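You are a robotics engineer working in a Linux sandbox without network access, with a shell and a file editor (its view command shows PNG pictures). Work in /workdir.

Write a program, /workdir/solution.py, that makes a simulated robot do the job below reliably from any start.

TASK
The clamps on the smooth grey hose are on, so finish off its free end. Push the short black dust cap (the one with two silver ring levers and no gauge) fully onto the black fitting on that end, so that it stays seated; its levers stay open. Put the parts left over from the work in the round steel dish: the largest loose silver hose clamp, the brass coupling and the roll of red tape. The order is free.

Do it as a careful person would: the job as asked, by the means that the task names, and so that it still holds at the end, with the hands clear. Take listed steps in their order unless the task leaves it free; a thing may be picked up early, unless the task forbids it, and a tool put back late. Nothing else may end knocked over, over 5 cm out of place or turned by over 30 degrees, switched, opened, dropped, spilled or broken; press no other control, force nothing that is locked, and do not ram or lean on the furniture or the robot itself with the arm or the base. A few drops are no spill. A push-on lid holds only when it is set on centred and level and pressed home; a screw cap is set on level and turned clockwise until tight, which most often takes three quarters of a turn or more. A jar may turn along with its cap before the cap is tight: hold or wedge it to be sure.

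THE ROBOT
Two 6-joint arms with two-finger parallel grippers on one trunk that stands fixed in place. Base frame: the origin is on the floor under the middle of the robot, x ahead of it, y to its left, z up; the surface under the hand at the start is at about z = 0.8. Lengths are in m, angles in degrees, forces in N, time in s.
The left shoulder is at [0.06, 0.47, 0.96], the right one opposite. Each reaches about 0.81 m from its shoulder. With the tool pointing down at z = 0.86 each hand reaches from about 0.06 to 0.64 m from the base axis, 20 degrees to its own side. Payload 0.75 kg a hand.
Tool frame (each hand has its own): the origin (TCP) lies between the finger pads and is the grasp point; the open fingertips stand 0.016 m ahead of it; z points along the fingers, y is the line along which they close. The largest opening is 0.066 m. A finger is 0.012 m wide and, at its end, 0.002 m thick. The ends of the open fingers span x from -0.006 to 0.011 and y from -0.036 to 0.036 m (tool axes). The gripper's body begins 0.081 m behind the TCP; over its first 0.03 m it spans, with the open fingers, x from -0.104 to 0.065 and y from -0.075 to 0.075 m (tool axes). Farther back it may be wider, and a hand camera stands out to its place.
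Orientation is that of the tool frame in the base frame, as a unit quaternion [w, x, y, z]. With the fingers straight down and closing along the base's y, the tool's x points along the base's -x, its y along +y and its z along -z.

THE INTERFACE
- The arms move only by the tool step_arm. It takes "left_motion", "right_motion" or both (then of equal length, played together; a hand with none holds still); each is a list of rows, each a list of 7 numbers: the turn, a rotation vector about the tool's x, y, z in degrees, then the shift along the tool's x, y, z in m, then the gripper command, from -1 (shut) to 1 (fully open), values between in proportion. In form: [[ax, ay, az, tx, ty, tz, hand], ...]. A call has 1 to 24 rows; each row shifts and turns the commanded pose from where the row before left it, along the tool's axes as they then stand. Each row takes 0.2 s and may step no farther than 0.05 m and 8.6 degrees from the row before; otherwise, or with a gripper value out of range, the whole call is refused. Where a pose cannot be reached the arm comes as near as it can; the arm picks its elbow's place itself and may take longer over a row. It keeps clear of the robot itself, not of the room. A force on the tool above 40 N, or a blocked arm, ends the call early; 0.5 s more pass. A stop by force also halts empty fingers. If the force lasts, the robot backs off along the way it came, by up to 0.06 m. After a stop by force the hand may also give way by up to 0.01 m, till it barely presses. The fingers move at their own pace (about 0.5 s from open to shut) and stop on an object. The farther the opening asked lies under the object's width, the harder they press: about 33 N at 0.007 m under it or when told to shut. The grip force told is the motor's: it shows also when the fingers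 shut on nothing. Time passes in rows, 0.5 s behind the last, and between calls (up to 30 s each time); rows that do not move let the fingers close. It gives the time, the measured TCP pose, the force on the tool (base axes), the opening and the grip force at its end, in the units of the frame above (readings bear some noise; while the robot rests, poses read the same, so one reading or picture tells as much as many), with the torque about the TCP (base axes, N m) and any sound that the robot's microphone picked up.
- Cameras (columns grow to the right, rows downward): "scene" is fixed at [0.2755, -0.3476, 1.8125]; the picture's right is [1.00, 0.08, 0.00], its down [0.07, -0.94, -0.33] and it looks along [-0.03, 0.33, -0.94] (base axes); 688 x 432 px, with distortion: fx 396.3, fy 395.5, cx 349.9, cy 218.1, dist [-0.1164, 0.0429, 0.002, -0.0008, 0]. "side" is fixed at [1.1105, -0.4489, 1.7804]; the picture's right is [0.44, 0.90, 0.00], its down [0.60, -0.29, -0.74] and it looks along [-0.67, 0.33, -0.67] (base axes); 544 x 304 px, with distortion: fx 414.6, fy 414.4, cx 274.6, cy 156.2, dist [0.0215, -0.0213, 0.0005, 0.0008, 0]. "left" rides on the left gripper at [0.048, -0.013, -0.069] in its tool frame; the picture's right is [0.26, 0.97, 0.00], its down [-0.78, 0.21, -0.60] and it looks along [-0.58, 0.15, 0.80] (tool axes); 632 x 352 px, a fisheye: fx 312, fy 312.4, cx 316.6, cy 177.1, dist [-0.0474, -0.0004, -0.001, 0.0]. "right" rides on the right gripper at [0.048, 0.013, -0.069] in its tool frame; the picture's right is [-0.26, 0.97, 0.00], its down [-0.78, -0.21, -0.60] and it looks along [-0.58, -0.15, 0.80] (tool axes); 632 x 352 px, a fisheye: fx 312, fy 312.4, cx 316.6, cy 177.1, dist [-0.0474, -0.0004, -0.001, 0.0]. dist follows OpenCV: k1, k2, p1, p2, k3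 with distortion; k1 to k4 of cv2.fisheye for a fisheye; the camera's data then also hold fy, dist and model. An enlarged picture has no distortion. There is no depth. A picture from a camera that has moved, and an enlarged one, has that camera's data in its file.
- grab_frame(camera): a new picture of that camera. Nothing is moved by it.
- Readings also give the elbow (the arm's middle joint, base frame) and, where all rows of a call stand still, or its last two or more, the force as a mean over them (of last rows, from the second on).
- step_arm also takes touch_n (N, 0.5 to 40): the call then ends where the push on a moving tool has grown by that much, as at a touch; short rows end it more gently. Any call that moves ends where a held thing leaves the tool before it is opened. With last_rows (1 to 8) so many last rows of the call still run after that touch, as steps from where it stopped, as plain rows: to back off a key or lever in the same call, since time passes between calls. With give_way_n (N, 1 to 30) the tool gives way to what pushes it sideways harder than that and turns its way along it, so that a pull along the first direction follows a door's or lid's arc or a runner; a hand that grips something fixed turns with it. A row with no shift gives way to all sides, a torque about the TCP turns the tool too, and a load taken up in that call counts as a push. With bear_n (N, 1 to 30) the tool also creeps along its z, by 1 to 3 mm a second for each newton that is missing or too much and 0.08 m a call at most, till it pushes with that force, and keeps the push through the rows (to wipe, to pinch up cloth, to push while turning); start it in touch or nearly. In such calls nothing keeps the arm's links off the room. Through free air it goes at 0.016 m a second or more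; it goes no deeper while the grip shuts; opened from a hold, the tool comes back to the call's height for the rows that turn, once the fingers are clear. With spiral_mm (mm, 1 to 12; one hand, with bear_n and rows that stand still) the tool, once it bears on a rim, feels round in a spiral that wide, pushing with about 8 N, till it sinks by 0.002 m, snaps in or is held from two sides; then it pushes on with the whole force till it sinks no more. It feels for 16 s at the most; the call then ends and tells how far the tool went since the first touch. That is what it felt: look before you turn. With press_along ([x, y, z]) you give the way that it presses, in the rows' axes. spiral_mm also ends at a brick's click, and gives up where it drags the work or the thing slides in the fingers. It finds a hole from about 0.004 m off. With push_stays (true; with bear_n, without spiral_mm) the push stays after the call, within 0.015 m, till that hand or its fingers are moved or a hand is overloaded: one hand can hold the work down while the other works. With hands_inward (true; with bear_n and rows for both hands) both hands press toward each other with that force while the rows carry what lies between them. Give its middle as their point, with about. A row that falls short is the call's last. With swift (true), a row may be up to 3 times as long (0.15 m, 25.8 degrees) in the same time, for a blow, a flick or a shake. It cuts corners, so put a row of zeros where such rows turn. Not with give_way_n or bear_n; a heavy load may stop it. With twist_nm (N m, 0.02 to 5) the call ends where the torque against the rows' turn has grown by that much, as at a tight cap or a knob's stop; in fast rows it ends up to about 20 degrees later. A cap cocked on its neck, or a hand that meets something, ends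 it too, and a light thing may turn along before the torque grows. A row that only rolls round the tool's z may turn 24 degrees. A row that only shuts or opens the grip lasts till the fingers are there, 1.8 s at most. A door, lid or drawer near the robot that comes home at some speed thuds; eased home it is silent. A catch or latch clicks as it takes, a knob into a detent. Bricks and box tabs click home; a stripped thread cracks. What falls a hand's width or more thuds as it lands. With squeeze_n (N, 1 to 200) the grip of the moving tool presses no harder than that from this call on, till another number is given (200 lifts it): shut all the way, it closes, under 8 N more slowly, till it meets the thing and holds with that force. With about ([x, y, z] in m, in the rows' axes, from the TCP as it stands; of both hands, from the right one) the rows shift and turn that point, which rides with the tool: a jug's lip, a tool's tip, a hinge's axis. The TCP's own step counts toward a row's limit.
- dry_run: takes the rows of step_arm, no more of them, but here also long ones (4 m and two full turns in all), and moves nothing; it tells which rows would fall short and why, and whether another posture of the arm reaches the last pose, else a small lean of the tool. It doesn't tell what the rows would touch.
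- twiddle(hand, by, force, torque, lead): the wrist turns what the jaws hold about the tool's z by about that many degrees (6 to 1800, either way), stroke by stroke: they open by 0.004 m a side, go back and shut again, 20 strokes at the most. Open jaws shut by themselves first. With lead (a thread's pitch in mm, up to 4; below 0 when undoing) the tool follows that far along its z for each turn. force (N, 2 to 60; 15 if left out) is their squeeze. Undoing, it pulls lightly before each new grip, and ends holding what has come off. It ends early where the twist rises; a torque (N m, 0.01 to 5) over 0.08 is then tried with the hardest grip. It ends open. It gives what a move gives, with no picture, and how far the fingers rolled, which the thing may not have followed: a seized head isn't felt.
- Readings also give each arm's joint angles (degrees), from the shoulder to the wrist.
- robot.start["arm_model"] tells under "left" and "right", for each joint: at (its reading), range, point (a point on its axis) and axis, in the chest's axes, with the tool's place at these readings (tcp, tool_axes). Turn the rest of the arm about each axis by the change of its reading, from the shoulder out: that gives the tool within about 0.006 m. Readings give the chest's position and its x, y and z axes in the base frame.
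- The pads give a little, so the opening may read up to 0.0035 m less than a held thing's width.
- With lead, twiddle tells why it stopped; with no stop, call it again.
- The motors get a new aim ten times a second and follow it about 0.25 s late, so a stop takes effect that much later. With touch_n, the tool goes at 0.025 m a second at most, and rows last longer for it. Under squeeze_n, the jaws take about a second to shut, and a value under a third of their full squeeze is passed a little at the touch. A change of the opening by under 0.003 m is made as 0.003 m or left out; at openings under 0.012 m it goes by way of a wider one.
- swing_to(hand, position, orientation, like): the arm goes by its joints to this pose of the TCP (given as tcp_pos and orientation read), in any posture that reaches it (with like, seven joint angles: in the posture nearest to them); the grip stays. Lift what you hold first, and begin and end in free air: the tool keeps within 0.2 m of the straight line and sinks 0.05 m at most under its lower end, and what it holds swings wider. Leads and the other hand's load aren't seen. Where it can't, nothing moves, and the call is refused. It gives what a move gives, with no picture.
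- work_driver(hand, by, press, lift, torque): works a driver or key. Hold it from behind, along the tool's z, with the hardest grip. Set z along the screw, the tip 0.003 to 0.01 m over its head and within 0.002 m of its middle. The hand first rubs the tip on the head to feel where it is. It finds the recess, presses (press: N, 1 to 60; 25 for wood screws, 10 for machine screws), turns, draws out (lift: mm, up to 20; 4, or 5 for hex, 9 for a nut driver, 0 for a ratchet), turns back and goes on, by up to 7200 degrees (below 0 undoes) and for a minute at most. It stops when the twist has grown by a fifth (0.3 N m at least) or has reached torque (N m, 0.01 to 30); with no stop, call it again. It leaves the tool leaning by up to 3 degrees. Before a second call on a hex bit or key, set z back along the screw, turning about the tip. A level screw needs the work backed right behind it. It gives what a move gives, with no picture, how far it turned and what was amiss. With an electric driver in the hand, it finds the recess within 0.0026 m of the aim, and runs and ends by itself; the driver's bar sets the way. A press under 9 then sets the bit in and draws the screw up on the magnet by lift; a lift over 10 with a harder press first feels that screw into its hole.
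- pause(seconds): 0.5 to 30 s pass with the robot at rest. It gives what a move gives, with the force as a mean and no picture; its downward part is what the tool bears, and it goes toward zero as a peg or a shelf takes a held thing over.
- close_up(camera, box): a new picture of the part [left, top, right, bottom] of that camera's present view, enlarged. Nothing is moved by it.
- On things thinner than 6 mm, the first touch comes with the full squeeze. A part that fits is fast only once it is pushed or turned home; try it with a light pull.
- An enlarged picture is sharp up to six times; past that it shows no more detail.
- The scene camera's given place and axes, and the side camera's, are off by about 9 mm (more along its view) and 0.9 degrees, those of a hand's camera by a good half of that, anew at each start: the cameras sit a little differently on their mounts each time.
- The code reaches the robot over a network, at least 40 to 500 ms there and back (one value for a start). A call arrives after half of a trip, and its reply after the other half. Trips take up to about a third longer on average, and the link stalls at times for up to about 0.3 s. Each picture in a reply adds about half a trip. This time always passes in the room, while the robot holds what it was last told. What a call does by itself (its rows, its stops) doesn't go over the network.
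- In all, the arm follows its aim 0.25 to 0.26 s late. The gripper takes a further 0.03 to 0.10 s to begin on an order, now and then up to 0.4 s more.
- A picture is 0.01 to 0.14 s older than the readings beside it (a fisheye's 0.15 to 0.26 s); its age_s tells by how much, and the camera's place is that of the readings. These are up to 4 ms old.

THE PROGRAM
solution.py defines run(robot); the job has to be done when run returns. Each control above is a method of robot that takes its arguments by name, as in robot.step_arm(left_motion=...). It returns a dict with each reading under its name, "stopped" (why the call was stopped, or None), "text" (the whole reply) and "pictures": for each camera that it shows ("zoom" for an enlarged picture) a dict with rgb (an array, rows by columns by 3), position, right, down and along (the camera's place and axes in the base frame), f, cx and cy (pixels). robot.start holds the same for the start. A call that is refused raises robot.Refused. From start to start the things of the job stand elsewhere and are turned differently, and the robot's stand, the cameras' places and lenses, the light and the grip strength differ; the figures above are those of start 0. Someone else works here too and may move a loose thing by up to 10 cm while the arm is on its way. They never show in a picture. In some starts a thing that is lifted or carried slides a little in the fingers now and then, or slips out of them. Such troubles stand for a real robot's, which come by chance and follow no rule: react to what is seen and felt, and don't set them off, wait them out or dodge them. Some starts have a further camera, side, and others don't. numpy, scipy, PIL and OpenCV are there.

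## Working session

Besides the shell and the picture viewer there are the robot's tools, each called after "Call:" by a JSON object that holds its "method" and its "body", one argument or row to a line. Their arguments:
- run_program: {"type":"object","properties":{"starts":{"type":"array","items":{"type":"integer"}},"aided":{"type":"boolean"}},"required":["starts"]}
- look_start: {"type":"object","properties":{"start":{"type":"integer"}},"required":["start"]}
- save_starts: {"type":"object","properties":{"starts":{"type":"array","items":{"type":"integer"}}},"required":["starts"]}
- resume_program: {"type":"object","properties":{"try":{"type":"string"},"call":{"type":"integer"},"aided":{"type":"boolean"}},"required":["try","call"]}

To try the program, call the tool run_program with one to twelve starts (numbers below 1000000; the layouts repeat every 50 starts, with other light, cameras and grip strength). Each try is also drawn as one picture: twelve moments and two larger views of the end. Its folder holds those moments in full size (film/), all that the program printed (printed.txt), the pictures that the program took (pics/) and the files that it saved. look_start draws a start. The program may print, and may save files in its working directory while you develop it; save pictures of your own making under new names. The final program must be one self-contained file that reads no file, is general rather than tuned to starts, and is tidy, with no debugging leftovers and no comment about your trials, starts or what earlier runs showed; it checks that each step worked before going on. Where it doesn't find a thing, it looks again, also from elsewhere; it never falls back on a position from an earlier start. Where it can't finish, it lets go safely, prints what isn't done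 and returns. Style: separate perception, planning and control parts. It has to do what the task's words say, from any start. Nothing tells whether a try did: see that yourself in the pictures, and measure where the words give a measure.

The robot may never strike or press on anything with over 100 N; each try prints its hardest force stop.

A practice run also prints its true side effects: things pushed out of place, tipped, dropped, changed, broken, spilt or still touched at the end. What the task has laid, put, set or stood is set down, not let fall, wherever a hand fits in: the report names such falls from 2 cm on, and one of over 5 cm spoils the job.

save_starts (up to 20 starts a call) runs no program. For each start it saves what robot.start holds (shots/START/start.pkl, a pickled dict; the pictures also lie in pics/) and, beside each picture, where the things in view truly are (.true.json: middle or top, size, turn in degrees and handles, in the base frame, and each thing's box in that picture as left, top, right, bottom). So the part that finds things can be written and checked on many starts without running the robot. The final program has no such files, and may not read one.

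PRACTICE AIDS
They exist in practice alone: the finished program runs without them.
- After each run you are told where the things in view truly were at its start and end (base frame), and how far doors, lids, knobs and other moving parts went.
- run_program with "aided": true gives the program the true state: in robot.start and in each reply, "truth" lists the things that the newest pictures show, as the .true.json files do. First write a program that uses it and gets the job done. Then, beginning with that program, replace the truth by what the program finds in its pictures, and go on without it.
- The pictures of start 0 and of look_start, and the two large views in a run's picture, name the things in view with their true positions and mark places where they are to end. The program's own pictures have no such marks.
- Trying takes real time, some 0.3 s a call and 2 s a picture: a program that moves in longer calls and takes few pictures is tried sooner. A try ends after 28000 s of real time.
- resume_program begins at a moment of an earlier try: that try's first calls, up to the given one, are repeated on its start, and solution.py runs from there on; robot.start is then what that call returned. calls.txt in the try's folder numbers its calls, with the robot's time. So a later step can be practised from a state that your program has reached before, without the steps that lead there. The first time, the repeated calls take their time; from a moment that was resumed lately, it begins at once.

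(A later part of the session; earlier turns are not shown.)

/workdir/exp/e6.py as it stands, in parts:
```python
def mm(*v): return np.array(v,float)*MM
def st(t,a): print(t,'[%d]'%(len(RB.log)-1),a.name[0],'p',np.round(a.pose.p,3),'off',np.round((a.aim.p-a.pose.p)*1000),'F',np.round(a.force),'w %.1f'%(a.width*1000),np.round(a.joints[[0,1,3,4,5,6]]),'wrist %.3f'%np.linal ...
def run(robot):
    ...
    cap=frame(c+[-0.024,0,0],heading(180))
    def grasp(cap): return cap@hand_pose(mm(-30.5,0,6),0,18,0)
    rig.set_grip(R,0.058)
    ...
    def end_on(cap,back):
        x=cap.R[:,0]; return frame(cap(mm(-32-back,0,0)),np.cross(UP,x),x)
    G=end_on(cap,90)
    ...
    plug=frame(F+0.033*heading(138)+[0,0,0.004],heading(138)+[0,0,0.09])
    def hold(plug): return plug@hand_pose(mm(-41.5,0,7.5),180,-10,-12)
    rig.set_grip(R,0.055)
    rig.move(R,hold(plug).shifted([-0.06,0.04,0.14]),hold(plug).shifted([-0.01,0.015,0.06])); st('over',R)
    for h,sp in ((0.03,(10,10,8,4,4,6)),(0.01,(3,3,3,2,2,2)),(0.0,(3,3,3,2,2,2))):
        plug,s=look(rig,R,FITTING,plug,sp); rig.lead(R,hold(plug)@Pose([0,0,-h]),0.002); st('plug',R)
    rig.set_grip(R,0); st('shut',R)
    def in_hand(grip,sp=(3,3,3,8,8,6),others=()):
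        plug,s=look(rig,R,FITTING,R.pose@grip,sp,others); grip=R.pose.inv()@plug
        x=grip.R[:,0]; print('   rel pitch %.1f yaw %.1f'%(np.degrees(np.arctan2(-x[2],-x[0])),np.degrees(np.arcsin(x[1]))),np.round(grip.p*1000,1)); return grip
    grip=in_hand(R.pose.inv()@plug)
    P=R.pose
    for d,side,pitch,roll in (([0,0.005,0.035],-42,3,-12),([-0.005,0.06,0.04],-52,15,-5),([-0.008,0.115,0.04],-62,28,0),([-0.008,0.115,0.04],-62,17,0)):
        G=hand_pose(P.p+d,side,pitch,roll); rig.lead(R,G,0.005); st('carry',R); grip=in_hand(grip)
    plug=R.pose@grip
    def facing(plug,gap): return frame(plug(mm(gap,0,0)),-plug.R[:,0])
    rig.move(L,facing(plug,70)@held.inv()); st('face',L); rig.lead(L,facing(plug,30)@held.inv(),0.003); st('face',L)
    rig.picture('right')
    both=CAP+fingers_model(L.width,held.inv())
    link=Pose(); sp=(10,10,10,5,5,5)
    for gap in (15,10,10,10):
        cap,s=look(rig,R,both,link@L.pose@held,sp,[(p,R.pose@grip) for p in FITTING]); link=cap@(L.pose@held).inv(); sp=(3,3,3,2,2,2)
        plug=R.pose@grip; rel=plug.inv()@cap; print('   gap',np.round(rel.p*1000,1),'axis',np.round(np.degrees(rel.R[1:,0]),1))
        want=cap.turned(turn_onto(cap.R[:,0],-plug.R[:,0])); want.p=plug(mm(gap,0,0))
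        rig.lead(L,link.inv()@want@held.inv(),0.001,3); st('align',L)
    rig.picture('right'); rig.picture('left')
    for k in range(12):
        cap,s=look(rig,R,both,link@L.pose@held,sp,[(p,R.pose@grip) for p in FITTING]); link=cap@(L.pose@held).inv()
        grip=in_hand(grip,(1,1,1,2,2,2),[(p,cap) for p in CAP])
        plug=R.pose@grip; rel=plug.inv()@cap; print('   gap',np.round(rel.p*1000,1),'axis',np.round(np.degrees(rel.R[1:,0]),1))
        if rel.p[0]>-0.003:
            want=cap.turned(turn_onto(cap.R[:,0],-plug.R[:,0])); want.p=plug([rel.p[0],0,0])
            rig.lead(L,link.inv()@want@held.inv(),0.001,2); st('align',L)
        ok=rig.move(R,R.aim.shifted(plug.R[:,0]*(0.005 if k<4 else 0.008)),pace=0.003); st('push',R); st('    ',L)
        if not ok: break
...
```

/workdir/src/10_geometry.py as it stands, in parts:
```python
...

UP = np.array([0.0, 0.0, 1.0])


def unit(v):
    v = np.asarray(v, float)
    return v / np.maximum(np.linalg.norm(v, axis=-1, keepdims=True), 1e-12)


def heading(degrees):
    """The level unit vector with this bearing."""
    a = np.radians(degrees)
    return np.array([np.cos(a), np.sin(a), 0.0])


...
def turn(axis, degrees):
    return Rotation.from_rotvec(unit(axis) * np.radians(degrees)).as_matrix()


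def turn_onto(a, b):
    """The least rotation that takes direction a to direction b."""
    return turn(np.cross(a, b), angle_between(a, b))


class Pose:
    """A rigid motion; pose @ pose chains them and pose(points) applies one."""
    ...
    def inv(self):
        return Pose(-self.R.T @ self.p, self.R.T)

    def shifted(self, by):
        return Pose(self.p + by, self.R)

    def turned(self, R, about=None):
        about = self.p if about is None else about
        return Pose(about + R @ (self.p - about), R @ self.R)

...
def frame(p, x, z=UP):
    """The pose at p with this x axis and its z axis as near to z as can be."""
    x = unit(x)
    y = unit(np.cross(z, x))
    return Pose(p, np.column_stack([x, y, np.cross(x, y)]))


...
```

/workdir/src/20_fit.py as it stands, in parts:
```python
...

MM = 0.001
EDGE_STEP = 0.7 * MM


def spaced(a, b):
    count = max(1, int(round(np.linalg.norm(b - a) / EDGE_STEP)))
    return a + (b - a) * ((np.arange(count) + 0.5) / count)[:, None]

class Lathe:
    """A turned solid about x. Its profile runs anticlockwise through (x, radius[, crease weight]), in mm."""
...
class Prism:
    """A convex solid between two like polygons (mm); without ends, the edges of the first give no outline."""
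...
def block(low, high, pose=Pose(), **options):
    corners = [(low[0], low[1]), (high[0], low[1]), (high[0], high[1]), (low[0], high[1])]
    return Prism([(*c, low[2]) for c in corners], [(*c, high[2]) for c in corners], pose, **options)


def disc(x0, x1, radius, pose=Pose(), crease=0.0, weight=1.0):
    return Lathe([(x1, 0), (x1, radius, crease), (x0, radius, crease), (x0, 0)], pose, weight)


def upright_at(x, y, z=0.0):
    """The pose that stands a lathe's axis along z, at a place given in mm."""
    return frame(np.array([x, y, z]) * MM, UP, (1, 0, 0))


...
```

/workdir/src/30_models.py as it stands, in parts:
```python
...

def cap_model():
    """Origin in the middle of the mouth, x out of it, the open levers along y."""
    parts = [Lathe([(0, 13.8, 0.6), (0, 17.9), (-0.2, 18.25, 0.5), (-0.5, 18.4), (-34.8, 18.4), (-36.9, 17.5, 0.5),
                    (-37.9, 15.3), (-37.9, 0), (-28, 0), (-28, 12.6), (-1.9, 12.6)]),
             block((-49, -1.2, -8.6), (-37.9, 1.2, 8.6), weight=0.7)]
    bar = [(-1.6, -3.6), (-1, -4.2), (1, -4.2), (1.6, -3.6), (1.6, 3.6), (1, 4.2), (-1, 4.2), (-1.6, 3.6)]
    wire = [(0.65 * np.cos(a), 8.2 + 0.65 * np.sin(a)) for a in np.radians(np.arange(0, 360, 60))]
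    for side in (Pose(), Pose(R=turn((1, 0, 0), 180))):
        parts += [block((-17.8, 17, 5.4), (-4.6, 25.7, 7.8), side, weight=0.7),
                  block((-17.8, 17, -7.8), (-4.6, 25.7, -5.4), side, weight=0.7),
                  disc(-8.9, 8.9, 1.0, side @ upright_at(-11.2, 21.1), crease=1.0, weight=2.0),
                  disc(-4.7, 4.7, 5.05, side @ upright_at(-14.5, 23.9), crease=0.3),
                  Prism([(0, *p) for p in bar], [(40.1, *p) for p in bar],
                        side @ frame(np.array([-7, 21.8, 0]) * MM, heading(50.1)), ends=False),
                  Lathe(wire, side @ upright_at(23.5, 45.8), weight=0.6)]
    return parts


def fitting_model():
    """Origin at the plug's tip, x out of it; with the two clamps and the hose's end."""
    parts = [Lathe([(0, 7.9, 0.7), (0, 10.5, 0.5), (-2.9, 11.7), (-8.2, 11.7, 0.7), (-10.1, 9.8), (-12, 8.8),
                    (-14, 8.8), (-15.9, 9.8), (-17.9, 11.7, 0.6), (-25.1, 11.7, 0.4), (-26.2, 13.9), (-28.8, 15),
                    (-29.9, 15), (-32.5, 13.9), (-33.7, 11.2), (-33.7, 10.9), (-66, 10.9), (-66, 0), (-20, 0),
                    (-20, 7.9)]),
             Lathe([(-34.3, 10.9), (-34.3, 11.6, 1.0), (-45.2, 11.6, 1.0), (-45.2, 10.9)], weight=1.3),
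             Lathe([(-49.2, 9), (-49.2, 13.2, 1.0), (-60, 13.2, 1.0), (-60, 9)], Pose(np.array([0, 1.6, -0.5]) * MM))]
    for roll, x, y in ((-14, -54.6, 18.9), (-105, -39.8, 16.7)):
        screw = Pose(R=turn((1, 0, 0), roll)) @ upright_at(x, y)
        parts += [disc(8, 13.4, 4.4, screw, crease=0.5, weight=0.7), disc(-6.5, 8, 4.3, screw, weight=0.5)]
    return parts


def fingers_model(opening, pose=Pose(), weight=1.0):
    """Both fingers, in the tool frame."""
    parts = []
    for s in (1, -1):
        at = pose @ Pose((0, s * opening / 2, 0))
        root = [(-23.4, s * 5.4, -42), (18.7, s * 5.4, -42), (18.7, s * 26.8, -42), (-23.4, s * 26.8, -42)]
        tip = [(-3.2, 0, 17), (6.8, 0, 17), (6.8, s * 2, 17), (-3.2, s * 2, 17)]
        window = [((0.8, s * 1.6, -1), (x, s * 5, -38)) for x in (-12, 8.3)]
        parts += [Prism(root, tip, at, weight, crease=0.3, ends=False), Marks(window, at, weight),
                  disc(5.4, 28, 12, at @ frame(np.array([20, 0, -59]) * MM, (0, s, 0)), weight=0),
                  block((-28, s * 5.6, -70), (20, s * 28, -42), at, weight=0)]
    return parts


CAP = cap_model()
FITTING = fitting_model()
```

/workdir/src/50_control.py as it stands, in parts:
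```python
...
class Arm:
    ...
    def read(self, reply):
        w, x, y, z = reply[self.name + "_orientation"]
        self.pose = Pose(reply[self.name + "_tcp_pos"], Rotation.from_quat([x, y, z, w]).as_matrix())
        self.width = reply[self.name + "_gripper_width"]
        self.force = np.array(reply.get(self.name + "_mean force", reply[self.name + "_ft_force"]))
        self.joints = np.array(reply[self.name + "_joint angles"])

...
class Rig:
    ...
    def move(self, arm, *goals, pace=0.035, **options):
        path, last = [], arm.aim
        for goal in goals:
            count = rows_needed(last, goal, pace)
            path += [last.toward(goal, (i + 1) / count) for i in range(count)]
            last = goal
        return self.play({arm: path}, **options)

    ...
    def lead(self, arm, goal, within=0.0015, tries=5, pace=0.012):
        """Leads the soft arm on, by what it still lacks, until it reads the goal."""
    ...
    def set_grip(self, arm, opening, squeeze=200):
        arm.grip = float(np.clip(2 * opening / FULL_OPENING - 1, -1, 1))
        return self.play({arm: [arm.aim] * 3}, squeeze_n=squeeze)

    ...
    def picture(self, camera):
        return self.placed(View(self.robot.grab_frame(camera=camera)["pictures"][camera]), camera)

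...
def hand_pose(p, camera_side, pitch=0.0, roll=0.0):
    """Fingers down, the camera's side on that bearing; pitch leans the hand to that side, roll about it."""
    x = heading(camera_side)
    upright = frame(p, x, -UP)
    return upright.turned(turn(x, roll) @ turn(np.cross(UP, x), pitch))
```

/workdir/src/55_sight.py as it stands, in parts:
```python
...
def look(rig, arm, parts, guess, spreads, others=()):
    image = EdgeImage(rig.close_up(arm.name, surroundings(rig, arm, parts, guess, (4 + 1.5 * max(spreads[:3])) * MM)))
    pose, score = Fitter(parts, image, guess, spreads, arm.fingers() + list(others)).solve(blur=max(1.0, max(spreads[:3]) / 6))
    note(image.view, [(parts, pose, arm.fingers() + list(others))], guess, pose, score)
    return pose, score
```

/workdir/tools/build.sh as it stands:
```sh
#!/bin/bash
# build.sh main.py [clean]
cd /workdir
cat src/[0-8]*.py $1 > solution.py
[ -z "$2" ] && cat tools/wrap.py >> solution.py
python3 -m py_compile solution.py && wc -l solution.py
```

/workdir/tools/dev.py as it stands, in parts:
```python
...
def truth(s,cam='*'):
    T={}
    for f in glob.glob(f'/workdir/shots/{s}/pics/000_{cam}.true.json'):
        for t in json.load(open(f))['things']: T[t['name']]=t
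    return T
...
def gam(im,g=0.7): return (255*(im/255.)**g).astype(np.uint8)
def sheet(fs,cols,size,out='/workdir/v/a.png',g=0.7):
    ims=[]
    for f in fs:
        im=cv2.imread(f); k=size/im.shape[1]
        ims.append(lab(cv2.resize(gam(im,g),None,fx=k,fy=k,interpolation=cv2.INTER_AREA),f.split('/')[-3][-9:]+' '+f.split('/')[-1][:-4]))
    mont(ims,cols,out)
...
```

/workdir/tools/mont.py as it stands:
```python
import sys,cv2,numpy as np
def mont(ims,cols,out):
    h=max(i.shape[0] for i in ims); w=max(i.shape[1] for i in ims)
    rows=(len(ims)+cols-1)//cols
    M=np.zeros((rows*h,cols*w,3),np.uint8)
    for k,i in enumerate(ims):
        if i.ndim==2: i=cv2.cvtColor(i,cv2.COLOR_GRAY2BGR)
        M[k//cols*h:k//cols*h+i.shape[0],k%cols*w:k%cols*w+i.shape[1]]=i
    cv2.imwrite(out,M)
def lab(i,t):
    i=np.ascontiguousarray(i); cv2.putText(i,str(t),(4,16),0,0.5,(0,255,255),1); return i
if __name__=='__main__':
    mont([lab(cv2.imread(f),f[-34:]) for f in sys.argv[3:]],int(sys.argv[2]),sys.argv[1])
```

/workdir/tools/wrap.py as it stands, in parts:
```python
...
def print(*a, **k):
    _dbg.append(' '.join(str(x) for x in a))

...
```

Call:
{"method": "resume_program", "body": {
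  "try": "010_start7",
  "call": 99,
  "aided": true
}}

```text
start 7: the program ran to its end; ended at 119 s after 4 calls; force stops 0; side effects: adapter was pushed out of place; adapter is still touched; dust cap is still touched; picture: runs/011_start7/film.png
truly, at the start (base frame, m): wide hose clamp middle [0.449, -0.012, 0.805], turned -118.0 degrees; steel parts dish middle [0.395, 0.239, 0.821], turned 64.0 degrees; cam adapter middle [0.478, -0.331, 0.817], turned -132.0 degrees; brass coupling middle [0.306, 0.005, 0.814], turned 116.0 degrees; insulating tape middle [0.257, -0.182, 0.809], turned 2.0 degrees; dust cap second cam lever middle [0.341, -0.105, 0.818], turned to 125.0 degrees (shut 0.0, open 125.0); dust cap first cam lever middle [0.341, -0.036, 0.818], turned to 125.0 degrees (shut 0.0, open 125.0); dust cap middle [0.37, -0.07, 0.818], turned 90.0 degrees; wide clamp screw middle [0.45, -0.035, 0.805], turned to -0.0 degrees (shut 0.0, open 720.0); rear clamp screw middle [0.484, -0.359, 0.827], turned to 0.0 degrees (shut 0.0, open 1980.0); nut driver middle [0.528, -0.028, 0.816], turned 94.0 degrees; gauge coupler first cam lever middle [0.509, 0.191, 0.818], turned to 0.0 degrees (shut 0.0, open 125.0); test valve lever middle [0.516, 0.265, 0.845], turned to 0.0 degrees (shut 0.0, open 90.0); gauge coupler middle [0.532, 0.24, 0.827], turned -177.0 degrees; gauge coupler second cam lever middle [0.56, 0.193, 0.818], turned to 0.0 degrees (shut 0.0, open 125.0); outlet hose middle [0.608, -0.318, 0.847]
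truly, at the end (base frame, m): wide hose clamp middle [0.449, -0.012, 0.805], turned -118.0 degrees; steel parts dish middle [0.395, 0.239, 0.821], turned 64.0 degrees; cam adapter middle [0.465, -0.205, 0.86], turned -161.0 degrees; brass coupling middle [0.305, 0.006, 0.814], turned 116.0 degrees; insulating tape middle [0.257, -0.182, 0.809], turned 2.0 degrees; dust cap middle [0.447, -0.158, 0.888], turned -155.0 degrees; rear clamp screw middle [0.458, -0.235, 0.859], turned to 0.0 degrees (shut 0.0, open 1980.0); dust cap first cam lever middle [0.427, -0.196, 0.877], turned to 125.0 degrees (shut 0.0, open 125.0); dust cap second cam lever middle [0.489, -0.167, 0.877], turned to 125.0 degrees (shut 0.0, open 125.0); outlet hose middle [0.582, -0.274, 0.855]; wide clamp screw middle [0.45, -0.035, 0.805], turned to -0.0 degrees (shut 0.0, open 720.0); pump outlet clamp screw middle [0.634, -0.206, 0.855], turned to 630.0 degrees (shut 0.0, open 720.0); timber offcut middle [0.64, -0.314, 0.818], turned 90.0 degrees; nut driver middle [0.528, -0.028, 0.816], turned 94.0 degrees; pump wire middle [0.741, -0.332, 0.824]; pump inlet clamp screw middle [0.795, -0.148, 0.843], turned to 630.0 degrees (shut 0.0, open 720.0)
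truly, parts that move: dust cap second cam lever turns from 0 (shut) to 125 (open) degrees: 125 at the start, 125 to 125 on the way, 125 at the end; dust cap first cam lever turns from 0 (shut) to 125 (open) degrees: 125 at the start, 125 to 125 on the way, 125 at the end; wide clamp screw turns from 0 (shut) to 720 (open) degrees: -0 at the start, -0 to -0 on the way, -0 at the end; rear clamp screw turns from 0 (shut) to 1980 (open) degrees: 0 at the start, 0 to 0 on the way, 0 at the end; gauge coupler first cam lever turns from 0 (shut) to 125 (open) degrees: 0 at the start, 0 to 0 on the way, 0 at the end; test valve lever turns from 0 (shut) to 90 (open) degrees: 0 at the start, 0 to 0 on the way, 0 at the end; gauge coupler second cam lever turns from 0 (shut) to 125 (open) degrees: 0 at the start, 0 to 0 on the way, 0 at the end; pump inlet clamp screw turns from 0 (shut) to 720 (open) degrees: 630 at the start, 630 to 630 on the way, 630 at the end
```

```bash
cd /workdir && ls runs/011_start7/pics | tail; python3 -c "
exec(open('tools/dev.py').read())
fs=sorted(glob.glob('runs/011_start7/pics/*zoom.png'))[-2:]
sheet(fs,2,940,g=0.5)
"
```

```text
120_scene.json
120_scene.png
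121_zoom.json
121_zoom.png
122_side.json
122_side.png
123_zoom.json
123_zoom.png
```

View /workdir/v/a.png

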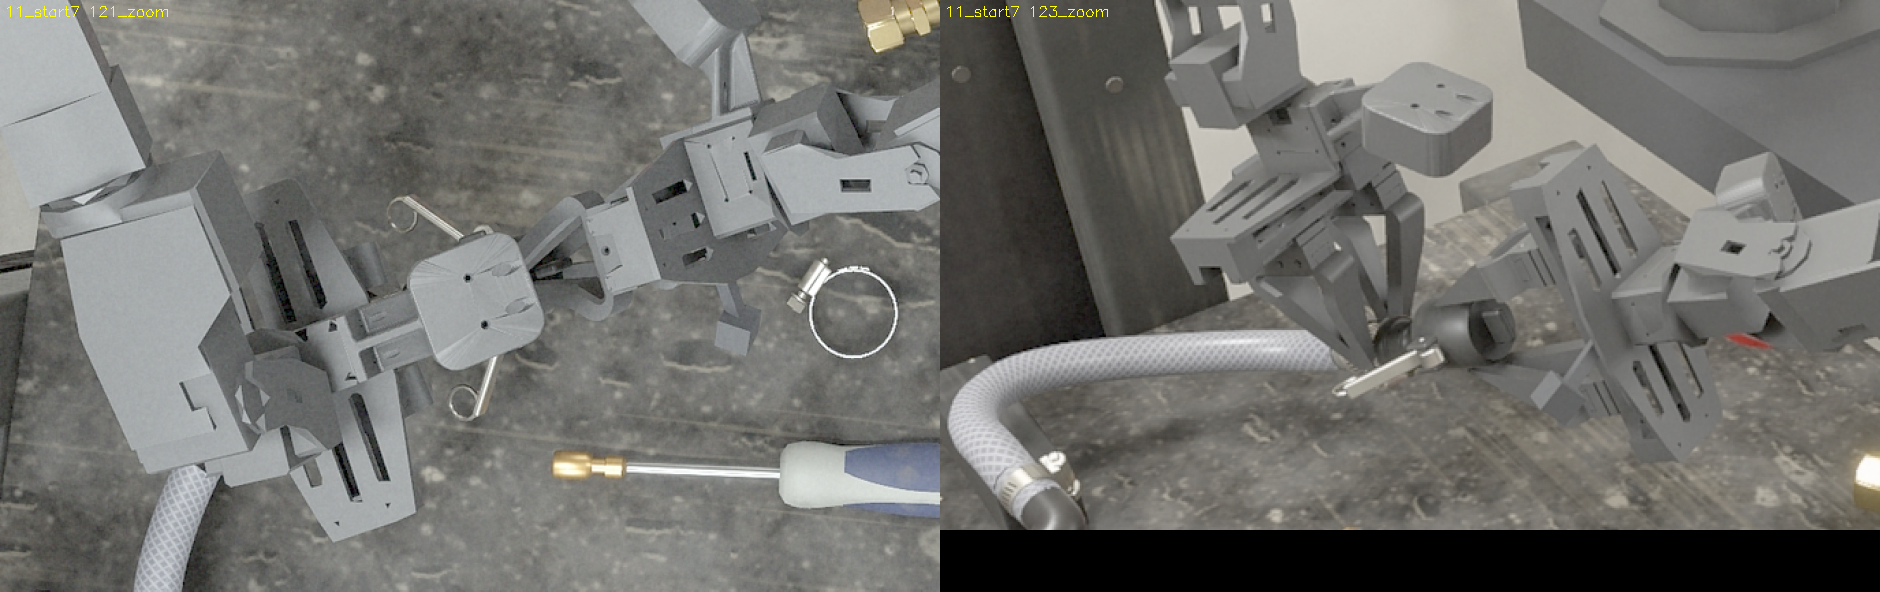

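```bash
cd /workdir && python3 -c "
exec(open('tools/dev.py').read())
T=truth(7)
for n in ('dust cap','cam adapter','dust cap first cam lever','rear clamp screw'): print(T[n])
print()
for f in sorted(glob.glob('runs/011_start7/pics/12[13]*true.json')):
    for t in json.load(open(f))['things']:
        if 'cap' in t['name'] or 'adapter' in t['name']: print(f[-22:],t)
im=cv2.imread('runs/011_start7/pics/123_zoom.png'); print(im.shape)
h,w=im.shape[:2]
c=im[int(h*0.5):int(h*0.82),int(w*0.38):int(w*0.66)]
cv2.imwrite('v/a.png',cv2.resize(gam(c,0.5),None,fx=5,fy=5,interpolation=cv2.INTER_CUBIC))
"; cat tools/bundle.py
```

```text
{'name': 'dust cap', 'centre': [0.37, -0.07, 0.818], 'size': [0.037, 0.037, 0.048], 'yaw': 90.0, 'tilt': 90, 'foot_top_z': [0.8, 0.837], 'box': [111, -8, 179, 59]}
{'name': 'cam adapter', 'centre': [0.478, -0.331, 0.817], 'size': [0.039, 0.036, 0.066], 'yaw': -132.0, 'tilt': 87, 'foot_top_z': [0.795, 0.839], 'box': [0, 77, 27, 124]}
{'name': 'dust cap first cam lever', 'centre': [0.341, -0.036, 0.818], 'handles': [[0.331, -0.024, 0.818]], 'moves': 'turns', 'axis': [0.0, 0.0, 1.0], 'pivot': [0.357, -0.05, 0.818], 'now': 125.0, 'shut_open': [0.0, 125.0], 'box': [161, -29, 206, 27]}
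{'name': 'rear clamp screw', 'centre': [0.484, -0.359, 0.827], 'moves': 'turns', 'axis': [0.12, 0.21, -0.97], 'pivot': [0.484, -0.36, 0.829], 'now': 0.0, 'shut_open': [0.0, 1980.0], 'box': [-2, 99, 5, 109]}

(307, 544, 3)
from scipy.spatial import cKDTree
def bundle(maker,q,free,images,poses,reaches,prior=2.0,fixpose=False,others=None,pose_sd=None,group=None,P0=None,keys=None):
    """maker(q) or maker(q,i) -> parts; joint refinement of dims and poses"""
    q=dict(q); q0=dict(q); poses=list(poses); n=len(free); import inspect
    two=len(inspect.signature(maker).parameters)>1
    mk=lambda q,i: maker(q,i) if two else maker(q)
    P0=P0 or list(poses); group=group or list(range(len(images)))
    for reach in reaches:
        N=n+6*len(poses); blocks=[]; cache={}
        for i,im in enumerate(images):
            view=im.view; key=(keys[i] if keys else i) if two else 0; pose=poses[group[i]]
            if key not in cache:
                cache[key]=(mk(q,i),[mk({**q,k:q[k]+0.05},i) for k in free])
            parts,pert=cache[key]
            o=Outline(parts,pose,view,others[i] if others else ())
            px,nm,off,worth=im.match(o,pose,reach*MM); sc=im.scale(pose(o.points.mean(0)))
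            J=np.zeros((len(px),N))
            for a,ax in enumerate(np.eye(6)):
                J[:,n+6*group[i]+a]=np.sum((view.project((pose@Pose.from_vector(1e-5*ax))(o.points))-px)*nm,1)/1e-5*(1e-3 if a<3 else np.pi/180)
            eye=pose.inv()(view.pose.p)
            for j,pp in enumerate(pert):
                cur={}
                for k,part in enumerate(pp):
                    for name,pts,tg,w in part.curves(part.pose.inv()(eye)):
                        if len(pts): cur[(k,*name)]=(part.pose(pts),tg@part.pose.R.T,part)
                for c in np.unique(o.curve):
                    if o.names[c] not in cur: continue
                    m=o.curve==c; pts,tg,_=cur[o.names[c]]
                    D=np.linalg.norm(o.points[m][:,None]-pts[None],axis=2); b=D.argmin(1); d=pts[b]-o.points[m]
                    t=unit(tg[b]+o.tangents[m]*np.sign(np.sum(tg[b]*o.tangents[m],1))[:,None]); d=d-t*np.sum(d*t,1)[:,None]
                    d[np.linalg.norm(d,axis=1)>0.3*MM]=0
                    J[m,j]=np.sum((view.project(pose(o.points[m]+d))-px[m])*nm[m],1)/0.05
            blocks.append((J/sc/MM,off/sc/MM,worth*np.minimum(o.weights,1)))
        J,off,w0=(np.concatenate(x) for x in zip(*blocks)); step=np.zeros(N); noise=max(0.3*reach,0.12)
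        sd=np.r_[[prior]*n,list(pose_sd or [20,20,20,10,10,10])*len(poses)].astype(float)
        if fixpose: sd[n:]=1e-4
        dev=np.r_[[q[k]-q0[k] for k in free],np.concatenate([(a.inv()@b).vector()*np.r_[[1e3]*3,[180/np.pi]*3] for a,b in zip(P0,poses)])]
        for _ in range(6):
            w=w0/(1+((off-J@step)/noise)**2)**2/(4*noise**2)
            H=(J.T*w)@J+np.diag(sd**-2.0); step=np.linalg.solve(H,(J.T*w)@off-dev/sd**2)
        for j,k in enumerate(free): q[k]+=step[j]
        poses=[p@Pose.from_vector(step[n+6*i:n+6*i+6]*np.r_[[1e-3]*3,[np.pi/180]*3]) for i,p in enumerate(poses)]
        print('reach',reach,'score',(w0*np.exp(-((off-J@step)/0.25)**2)).sum()/len(w0),flush=True)
    sig=np.sqrt(np.diag(np.linalg.inv(H)))[:n]
    print(' '.join('%s=%.2f(%.2f)'%(k,q[k],s) for k,s in zip(free,sig)))
    return q,poses
```

View /workdir/v/a.png

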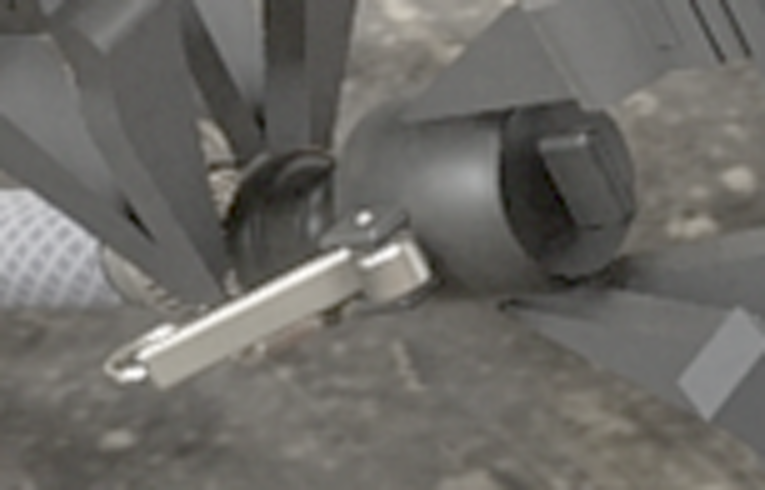

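```bash
cd /workdir && python3 -c "
exec(open('tools/dev.py').read())
L=pickle.load(open('runs/010_start7/log.pkl','rb'))
for i in (81,82,94,95,97,115,118,119):
    r=L[i][2]; print(i,L[i][0],L[i][1].get('camera'))
    for t in r.get('truth',[]):
        if any(k in t['name'] for k in ('cap','adapter','rear','front')): print('   ',{k:v for k,v in t.items() if k in('name','centre','yaw','tilt','pivot','axis','size','handles')})
"
```

```text
81 grab_frame right
    {'name': 'cam adapter', 'centre': [0.466, -0.208, 0.857], 'size': [0.039, 0.036, 0.066], 'yaw': -161.0, 'tilt': 68}
    {'name': 'dust cap', 'centre': [0.445, -0.157, 0.886], 'size': [0.037, 0.037, 0.048], 'yaw': -155.0, 'tilt': 69}
    {'name': 'rear clamp screw', 'centre': [0.46, -0.238, 0.855], 'axis': [0.23, 0.48, -0.85], 'pivot': [0.459, -0.24, 0.857]}
    {'name': 'dust cap first cam lever', 'centre': [0.425, -0.195, 0.876], 'handles': [[0.418, -0.209, 0.872]], 'axis': [0.15, -0.33, 0.93], 'pivot': [0.432, -0.176, 0.881]}
    {'name': 'dust cap second cam lever', 'centre': [0.488, -0.166, 0.876], 'handles': [[0.502, -0.17, 0.873]], 'axis': [-0.15, 0.33, -0.93], 'pivot': [0.469, -0.159, 0.882]}
82 grab_frame left
    {'name': 'cam adapter', 'centre': [0.466, -0.208, 0.857], 'size': [0.039, 0.036, 0.066], 'yaw': -161.0, 'tilt': 68}
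    {'name': 'dust cap', 'centre': [0.445, -0.157, 0.886], 'size': [0.037, 0.037, 0.048], 'yaw': -155.0, 'tilt': 69}
    {'name': 'rear clamp screw', 'centre': [0.46, -0.238, 0.855], 'axis': [0.23, 0.48, -0.85], 'pivot': [0.459, -0.24, 0.857]}
    {'name': 'front clamp screw', 'centre': [0.462, -0.213, 0.842], 'axis': [0.92, 0.36, 0.16], 'pivot': [0.46, -0.214, 0.841]}
    {'name': 'dust cap first cam lever', 'centre': [0.425, -0.195, 0.876], 'handles': [[0.418, -0.209, 0.872]], 'axis': [0.15, -0.33, 0.93], 'pivot': [0.432, -0.176, 0.881]}
    {'name': 'dust cap second cam lever', 'centre': [0.488, -0.166, 0.876], 'handles': [[0.502, -0.17, 0.873]], 'axis': [-0.15, 0.33, -0.93], 'pivot': [0.469, -0.159, 0.882]}
94 close_up right
    {'name': 'cam adapter', 'centre': [0.464, -0.204, 0.859], 'size': [0.039, 0.036, 0.066], 'yaw': -161.0, 'tilt': 68}
    {'name': 'dust cap', 'centre': [0.446, -0.158, 0.888], 'size': [0.037, 0.037, 0.048], 'yaw': -155.0, 'tilt': 68}
    {'name': 'rear clamp screw', 'centre': [0.458, -0.235, 0.857], 'axis': [0.22, 0.48, -0.85], 'pivot': [0.457, -0.236, 0.859]}
    {'name': 'front clamp screw', 'centre': [0.46, -0.209, 0.843], 'axis': [0.92, 0.36, 0.16], 'pivot': [0.458, -0.21, 0.843]}
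    {'name': 'dust cap first cam lever', 'centre': [0.427, -0.197, 0.877], 'handles': [[0.42, -0.21, 0.874]], 'axis': [0.16, -0.34, 0.93], 'pivot': [0.433, -0.178, 0.883]}
    {'name': 'dust cap second cam lever', 'centre': [0.489, -0.167, 0.877], 'handles': [[0.503, -0.17, 0.874]], 'axis': [-0.16, 0.34, -0.93], 'pivot': [0.47, -0.16, 0.883]}
95 close_up right
    {'name': 'cam adapter', 'centre': [0.464, -0.204, 0.859], 'size': [0.039, 0.036, 0.066], 'yaw': -161.0, 'tilt': 68}
    {'name': 'dust cap', 'centre': [0.446, -0.158, 0.888], 'size': [0.037, 0.037, 0.048], 'yaw': -155.0, 'tilt': 68}
    {'name': 'rear clamp screw', 'centre': [0.458, -0.235, 0.857], 'axis': [0.22, 0.48, -0.85], 'pivot': [0.457, -0.236, 0.859]}
    {'name': 'front clamp screw', 'centre': [0.46, -0.209, 0.843], 'axis': [0.92, 0.36, 0.16], 'pivot': [0.458, -0.21, 0.843]}
    {'name': 'dust cap first cam lever', 'centre': [0.427, -0.197, 0.877], 'handles': [[0.42, -0.21, 0.874]], 'axis': [0.16, -0.34, 0.93], 'pivot': [0.433, -0.178, 0.883]}
    {'name': 'dust cap second cam lever', 'centre': [0.489, -0.167, 0.877], 'handles': [[0.503, -0.17, 0.874]], 'axis': [-0.16, 0.34, -0.93], 'pivot': [0.47, -0.16, 0.883]}
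97 close_up right
    {'name': 'cam adapter', 'centre': [0.464, -0.204, 0.859], 'size': [0.039, 0.036, 0.066], 'yaw': -161.0, 'tilt': 69}
    {'name': 'dust cap', 'centre': [0.446, -0.158, 0.888], 'size': [0.037, 0.037, 0.048], 'yaw': -155.0, 'tilt': 68}
    {'name': 'rear clamp screw', 'centre': [0.458, -0.235, 0.858], 'axis': [0.23, 0.47, -0.85], 'pivot': [0.457, -0.236, 0.86]}
    {'name': 'front clamp screw', 'centre': [0.46, -0.209, 0.844], 'axis': [0.92, 0.36, 0.16], 'pivot': [0.458, -0.21, 0.843]}
    {'name': 'dust cap first cam lever', 'centre': [0.427, -0.197, 0.877], 'handles': [[0.42, -0.21, 0.874]], 'axis': [0.16, -0.34, 0.93], 'pivot': [0.433, -0.178, 0.883]}
    {'name': 'dust cap second cam lever', 'centre': [0.489, -0.167, 0.877], 'handles': [[0.503, -0.17, 0.874]], 'axis': [-0.16, 0.34, -0.93], 'pivot': [0.47, -0.16, 0.883]}
115 close_up right
    {'name': 'cam adapter', 'centre': [0.469, -0.204, 0.866], 'size': [0.039, 0.036, 0.066], 'yaw': -162.0, 'tilt': 72}
    {'name': 'dust cap', 'centre': [0.453, -0.155, 0.892], 'size': [0.037, 0.037, 0.048], 'yaw': -157.0, 'tilt': 72}
    {'name': 'rear clamp screw', 'centre': [0.461, -0.234, 0.866], 'axis': [0.26, 0.42, -0.87], 'pivot': [0.46, -0.235, 0.868]}
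    {'name': 'front clamp screw', 'centre': [0.465, -0.209, 0.851], 'axis': [0.93, 0.33, 0.16], 'pivot': [0.462, -0.21, 0.85]}
    {'name': 'dust cap first cam lever', 'centre': [0.431, -0.193, 0.884], 'handles': [[0.424, -0.206, 0.882]], 'axis': [0.14, -0.28, 0.95], 'pivot': [0.438, -0.174, 0.889]}
    {'name': 'dust cap second cam lever', 'centre': [0.495, -0.166, 0.883], 'handles': [[0.509, -0.17, 0.88]], 'axis': [-0.14, 0.28, -0.95], 'pivot': [0.476, -0.158, 0.888]}
118 grab_frame right
    {'name': 'cam adapter', 'centre': [0.471, -0.21, 0.866], 'size': [0.039, 0.036, 0.066], 'yaw': -164.0, 'tilt': 70}
    {'name': 'dust cap', 'centre': [0.453, -0.154, 0.893], 'size': [0.037, 0.037, 0.048], 'yaw': -157.0, 'tilt': 72}
    {'name': 'rear clamp screw', 'centre': [0.462, -0.24, 0.866], 'axis': [0.21, 0.42, -0.88], 'pivot': [0.462, -0.241, 0.869]}
    {'name': 'front clamp screw', 'centre': [0.466, -0.215, 0.851], 'axis': [0.94, 0.31, 0.1], 'pivot': [0.463, -0.216, 0.851]}
    {'name': 'dust cap first cam lever', 'centre': [0.432, -0.192, 0.885], 'handles': [[0.424, -0.205, 0.882]], 'axis': [0.14, -0.27, 0.95], 'pivot': [0.439, -0.173, 0.889]}
    {'name': 'dust cap second cam lever', 'centre': [0.495, -0.166, 0.883], 'handles': [[0.51, -0.17, 0.88]], 'axis': [-0.14, 0.27, -0.95], 'pivot': [0.477, -0.157, 0.888]}
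119 grab_frame left
    {'name': 'cam adapter', 'centre': [0.471, -0.21, 0.866], 'size': [0.039, 0.036, 0.066], 'yaw': -164.0, 'tilt': 70}
    {'name': 'dust cap', 'centre': [0.453, -0.154, 0.893], 'size': [0.037, 0.037, 0.048], 'yaw': -157.0, 'tilt': 72}
    {'name': 'rear clamp screw', 'centre': [0.462, -0.24, 0.866], 'axis': [0.21, 0.43, -0.88], 'pivot': [0.462, -0.241, 0.869]}
    {'name': 'front clamp screw', 'centre': [0.466, -0.215, 0.851], 'axis': [0.94, 0.31, 0.1], 'pivot': [0.463, -0.216, 0.851]}
    {'name': 'dust cap first cam lever', 'centre': [0.432, -0.192, 0.885], 'handles': [[0.424, -0.205, 0.882]], 'axis': [0.14, -0.27, 0.95], 'pivot': [0.439, -0.173, 0.889]}
    {'name': 'dust cap second cam lever', 'centre': [0.495, -0.166, 0.883], 'handles': [[0.51, -0.17, 0.88]], 'axis': [-0.14, 0.27, -0.95], 'pivot': [0.477, -0.157, 0.888]}
```

```bash
cd /workdir && cat > /tmp/sc.py <<'E'
exec(open('/workdir/tools/dev.py').read())
seen=set(); D=[];C=[];S=[];H=[]
for f in glob.glob('/workdir/runs/*/log.pkl'):
    for n,k,r in pickle.load(open(f,'rb')):
        T={t['name']:t for t in r.get('truth',[]) or []}
        a,b,c=T.get('dust cap first cam lever'),T.get('dust cap second cam lever'),T.get('dust cap')
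        if a and b and c and (tuple(a['pivot']),tuple(b['pivot'])) not in seen:
            seen.add((tuple(a['pivot']),tuple(b['pivot'])))
            pa,pb=np.array(a['pivot']),np.array(b['pivot']); D.append(np.linalg.norm(pa-pb)); x=np.cross(unit(pb-pa),a['axis']); C.append(abs(((pa+pb)/2-c['centre'])@unit(x)))
            H.append(np.linalg.norm(np.array(a['centre'])-b['centre']))
        a,b,c=T.get('rear clamp screw'),T.get('front clamp screw'),T.get('cam adapter')
        if a and b and c and (tuple(a['pivot']),tuple(b['pivot'])) not in seen:
            seen.add((tuple(a['pivot']),tuple(b['pivot'])))
            x=unit(np.cross(a['axis'],b['axis'])); d=np.array(b['pivot'])-a['pivot']; x*=np.sign(x@d)
            S.append([d@x,(np.array(b['pivot'])-c['centre'])@x,np.linalg.norm(d)])
print(len(D),np.mean(D)*1e3,np.std(D)*1e3,np.mean(C)*1e3,np.mean(H)*1e3); print(len(S),np.mean(S,0)*1e3,np.std(S,0)*1e3)
print({tuple(truth(s)[n]['size']) for s in range(40) for n in ('dust cap','cam adapter') if n in truth(s)})
E
python3 /tmp/sc.py; ls runs/00[3-5]*/pics/*zoom.json | while read f; do python3 -c "
import json,sys;d=json.load(open('$f'));
if d['position'][2]>1.4: print('$f',d['f'])"; done
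```

```text
61 41.032343455547995 0.3176301412067025 12.726170121971421 68.99357962597719
24 [15.5038 -8.0182 30.7251] [0.4324 0.42   0.3034]
{(0.037, 0.037, 0.048), (0.039, 0.036, 0.066)}
runs/003_start0/pics/012_zoom.json 1314.3
runs/004_start3/pics/008_zoom.json 1472.8
runs/004_start3/pics/013_zoom.json 1472.8
runs/005_start3/pics/011_zoom.json 1472.8
runs/005_start3/pics/019_zoom.json 1472.8
```

```bash
cd /workdir && python3 - <<'E'
s=open('src/30_models.py').read()
a=s.index('def cap_model'); b=s.index('def fingers_model')
s=s[:a]+'''def cap_model():
    """Origin in the middle of the mouth, x out of it, the open levers along y."""
    parts = [Lathe([(0, 13.45, 0.6), (0, 17.5), (-0.2, 17.85, 0.5), (-0.5, 18), (-34, 18), (-36, 17.1, 0.5),
                    (-37, 14.9), (-37, 0), (-27.3, 0), (-27.3, 12.3), (-1.85, 12.3)]),
             block((-48, -1.2, -8.4), (-37, 1.2, 8.4), weight=0.7)]
    bar = [(-1.55, -3.5), (-1, -4.1), (1, -4.1), (1.55, -3.5), (1.55, 3.5), (1, 4.1), (-1, 4.1), (-1.55, 3.5)]
    wire = [(0.65 * np.cos(a), 8 + 0.65 * np.sin(a)) for a in np.radians(np.arange(0, 360, 60))]
    for side in (Pose(), Pose(R=turn((1, 0, 0), 180))):
        parts += [block((-17.4, 16.6, 5.3), (-4.5, 25.1, 7.6), side, weight=0.7),
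                  block((-17.4, 16.6, -7.6), (-4.5, 25.1, -5.3), side, weight=0.7),
                  disc(-8.7, 8.7, 1.0, side @ upright_at(-11, 20.55), crease=1.0, weight=2.0),
                  disc(-4.6, 4.6, 4.95, side @ upright_at(-14.15, 23.3), crease=0.3),
                  Prism([(0, *p) for p in bar], [(39.1, *p) for p in bar],
                        side @ frame(mm(-6.8, 21.3, 0), heading(50.1)), ends=False),
                  Lathe(wire, side @ upright_at(22.9, 44.7), weight=0.6)]
    return parts


def fitting_model():
    """Origin at the plug's tip, x out of it; with the two clamps and the hose's end."""
    parts = [Lathe([(0, 8.1, 0.7), (0, 10.8, 0.5), (-3, 12.05), (-8.45, 12.05, 0.7), (-10.4, 10.1), (-12.4, 9.1),
                    (-14.4, 9.1), (-16.4, 10.1), (-18.4, 12.05, 0.6), (-25.9, 12.05, 0.4), (-27, 14.3),
                    (-29.7, 15.45), (-30.8, 15.45), (-33.5, 14.3), (-34.7, 11.5), (-34.7, 11.2), (-68, 11.2),
                    (-68, 0), (-20, 0), (-20, 8.1)]),
             Lathe([(-35.3, 11.2), (-35.3, 11.95, 1.0), (-46.6, 11.95, 1.0), (-46.6, 11.2)], weight=1.3),
             Lathe([(-50.7, 9), (-50.7, 13.6, 1.0), (-61.8, 13.6, 1.0), (-61.8, 9)], Pose(mm(0, 1.65, -0.5)))]
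    for roll, x, y in ((-14, -56.3, 19.5), (-105, -41, 17.2)):
        screw = Pose(R=turn((1, 0, 0), roll)) @ upright_at(x, y)
        parts += [disc(8.2, 13.8, 4.5, screw, crease=0.5, weight=0.7), disc(-6.7, 8.2, 4.4, screw, weight=0.5)]
    return parts


'''+s[b:]
s=s.replace('frame(np.array([20, 0, -59]) * MM,','frame(mm(20, 0, -59),')
open('src/30_models.py','w').write(s)
s=open('src/20_fit.py').read()
s=s.replace('MM = 0.001\nEDGE_STEP','EDGE_STEP').replace('frame(np.array([x, y, z]) * MM,','frame(mm(x, y, z),')
open('src/20_fit.py','w').write(s)
s=open('src/10_geometry.py').read()
s=s.replace('UP = np.array([0.0, 0.0, 1.0])\n','MM = 0.001\nUP = np.array([0.0, 0.0, 1.0])\n\n\ndef mm(*lengths):\n    return np.array(lengths, float) * MM\n')
open('src/10_geometry.py','w').write(s)
s=open('exp/e6.py').read()
s=s.replace("def mm(*v): return np.array(v,float)*MM\n","").replace('mm(-41.5,0,7.5)','mm(-42.5,0,7.5)').replace('-30.5,0,6','-30,0,6').replace('-32-back','-31-back')
s=s.replace("P=R.pose\n","P=R.pose; back=[]\n").replace("G=hand_pose(P.p+d,side,pitch,roll); rig.lead(R,G,0.005); st('carry',R); grip=in_hand(grip)","G=hand_pose(P.p+d,side,pitch,roll); back.append(G); rig.lead(R,G,0.005); st('carry',R); grip=in_hand(grip)")
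s=s[:s.index("    rig.picture('right'); rig.picture('left')\n    for k")]+'''    F0=R.force
    for k in range(18):
        cap,s=look(rig,R,both,link@L.pose@held,sp,[(p,R.pose@grip) for p in FITTING]); link=cap@(L.pose@held).inv()
        grip=in_hand(grip,(1,1,1,2,2,2),[(p,cap) for p in CAP])
        plug=R.pose@grip; rel=plug.inv()@cap; print('   gap',np.round(rel.p*1000,1),'axis',np.round(np.degrees(rel.R[1:,0]),1),'dF',np.round((R.force-F0)@plug.R))
        if rel.p[0]>0.001:
            want=cap.turned(turn_onto(cap.R[:,0],-plug.R[:,0])); want.p=plug([rel.p[0],0,0])
            rig.lead(L,link.inv()@want@held.inv(),0.001,2); st('align',L)
        if np.linalg.norm(R.force)>32: break
        d=plug.R[:,0].copy()
        if np.linalg.norm((R.force-F0)[:2])>10: d[2]=0
        ok=rig.move(R,R.aim.shifted(d*0.006),pace=0.003); st('push',R); st('    ',L)
        if not ok: break
    rig.picture('right'); rig.picture('left')
    # relax
    for k in range(3):
        rig.move(R,R.aim.shifted(-(R.aim.p-R.pose.p)*[0.4,0.4,0]),pace=0.004); st('relax',R)
    cap,s=look(rig,R,both,link@L.pose@held,sp,[(p,R.pose@grip) for p in FITTING]); grip=in_hand(grip,(1,1,1,2,2,2),[(p,cap) for p in CAP])
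    print('   gap',np.round(((R.pose@grip).inv()@cap).p*1000,1))
    rig.set_grip(L,0.06); st('open',R); rig.move(L,L.aim@Pose([0,0,-0.08]),pace=0.012); st('away',L); st('',R)
    seat=(R.pose@grip).inv()@cap
    cap,s=look(rig,R,CAP,R.pose@grip@seat,sp,[(p,R.pose@grip) for p in FITTING]); grip=in_hand(grip,(1,1,1,2,2,2),[(p,cap) for p in CAP])
    print('   gap',np.round(((R.pose@grip).inv()@cap).p*1000,1))
    for G in back[-2::-1]+[P.shifted([0,0,0.008])]:
        rig.lead(R,G,0.005); st('return',R)
    rig.picture('right')
    rig.set_grip(R,0.045); rig.picture('right'); rig.move(R,R.aim@Pose([0,0,-0.06]),pace=0.012); rig.picture('right'); rig.move(R,R.aim.shifted([-0.08,0.05,0.06])); rig.picture('right')
'''
open('exp/e7.py','w').write(s)
E
tools/build.sh exp/e7.py
```

```text
792 solution.py
```

Call:
{"method": "run_program", "body": {
  "starts": [7],
  "aided": true
}}

```text
start 7: the program ran to its end; ended at 164 s after 138 calls; force stops 0; side effects: none; picture: runs/012_start7/film.png
truly, at the start (base frame, m): wide hose clamp middle [0.449, -0.012, 0.805], turned -118.0 degrees; steel parts dish middle [0.395, 0.239, 0.821], turned 64.0 degrees; cam adapter middle [0.478, -0.331, 0.817], turned -132.0 degrees; brass coupling middle [0.306, 0.005, 0.814], turned 116.0 degrees; insulating tape middle [0.257, -0.182, 0.809], turned 2.0 degrees; dust cap second cam lever middle [0.341, -0.105, 0.818], turned to 125.0 degrees (shut 0.0, open 125.0); dust cap first cam lever middle [0.341, -0.036, 0.818], turned to 125.0 degrees (shut 0.0, open 125.0); dust cap middle [0.37, -0.07, 0.818], turned 90.0 degrees; wide clamp screw middle [0.45, -0.035, 0.805], turned to -0.0 degrees (shut 0.0, open 720.0); rear clamp screw middle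 [0.484, -0.359, 0.827], turned to 0.0 degrees (shut 0.0, open 1980.0); nut driver middle [0.528, -0.028, 0.816], turned 94.0 degrees; gauge coupler first cam lever middle [0.509, 0.191, 0.818], turned to 0.0 degrees (shut 0.0, open 125.0); test valve lever middle [0.516, 0.265, 0.845], turned to 0.0 degrees (shut 0.0, open 90.0); gauge coupler middle [0.532, 0.24, 0.827], turned -177.0 degrees; gauge coupler second cam lever middle [0.56, 0.193, 0.818], turned to 0.0 degrees (shut 0.0, open 125.0); outlet hose middle [0.608, -0.318, 0.847]
truly, at the end (base frame, m): wide hose clamp middle [0.449, -0.012, 0.805], turned -118.0 degrees; steel parts dish middle [0.395, 0.239, 0.821], turned 64.0 degrees; cam adapter middle [0.478, -0.336, 0.817], turned -130.0 degrees; brass coupling middle [0.304, 0.007, 0.814], turned 114.0 degrees; insulating tape middle [0.257, -0.182, 0.809], turned 2.0 degrees; wide clamp screw middle [0.45, -0.035, 0.805], turned to -0.0 degrees (shut 0.0, open 720.0); dust cap middle [0.461, -0.167, 0.818], turned -162.0 degrees; dust cap first cam lever middle [0.437, -0.204, 0.818], turned to 124.5 degrees (shut 0.0, open 125.0); dust cap second cam lever middle [0.502, -0.182, 0.818], turned to 124.7 degrees (shut 0.0, open 125.0); nut driver middle [0.528, -0.028, 0.816], turned 94.0 degrees; rear clamp screw middle [0.485, -0.364, 0.827], turned to 0.0 degrees (shut 0.0, open 1980.0); front clamp screw middle [0.478, -0.347, 0.805], turned to 0.0 degrees (shut 0.0, open 720.0); outlet hose middle [0.608, -0.319, 0.847]; pump outlet clamp screw middle [0.634, -0.206, 0.855], turned to 630.0 degrees (shut 0.0, open 720.0); timber offcut middle [0.64, -0.314, 0.818], turned 90.0 degrees; gauge coupler first cam lever middle [0.509, 0.191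, 0.818], turned to 0.0 degrees (shut 0.0, open 125.0)
truly, parts that move: dust cap second cam lever turns from 0 (shut) to 125 (open) degrees: 125 at the start, 124.7 to 125 on the way, 124.7 at the end; dust cap first cam lever turns from 0 (shut) to 125 (open) degrees: 125 at the start, 124.5 to 125 on the way, 124.5 at the end; wide clamp screw turns from 0 (shut) to 720 (open) degrees: -0 at the start, -0 to -0 on the way, -0 at the end; rear clamp screw turns from 0 (shut) to 1980 (open) degrees: 0 at the start, 0 to 0 on the way, 0 at the end; gauge coupler first cam lever turns from 0 (shut) to 125 (open) degrees: 0 at the start, 0 to 0 on the way, 0 at the end; test valve lever turns from 0 (shut) to 90 (open) degrees: 0 at the start, 0 to 0 on the way, 0 at the end; gauge coupler second cam lever turns from 0 (shut) to 125 (open) degrees: 0 at the start, 0 to 0 on the way, 0 at the end; pump outlet clamp screw turns from 0 (shut) to 720 (open) degrees: 630 at the start, 630 to 630 on the way, 630 at the end
```

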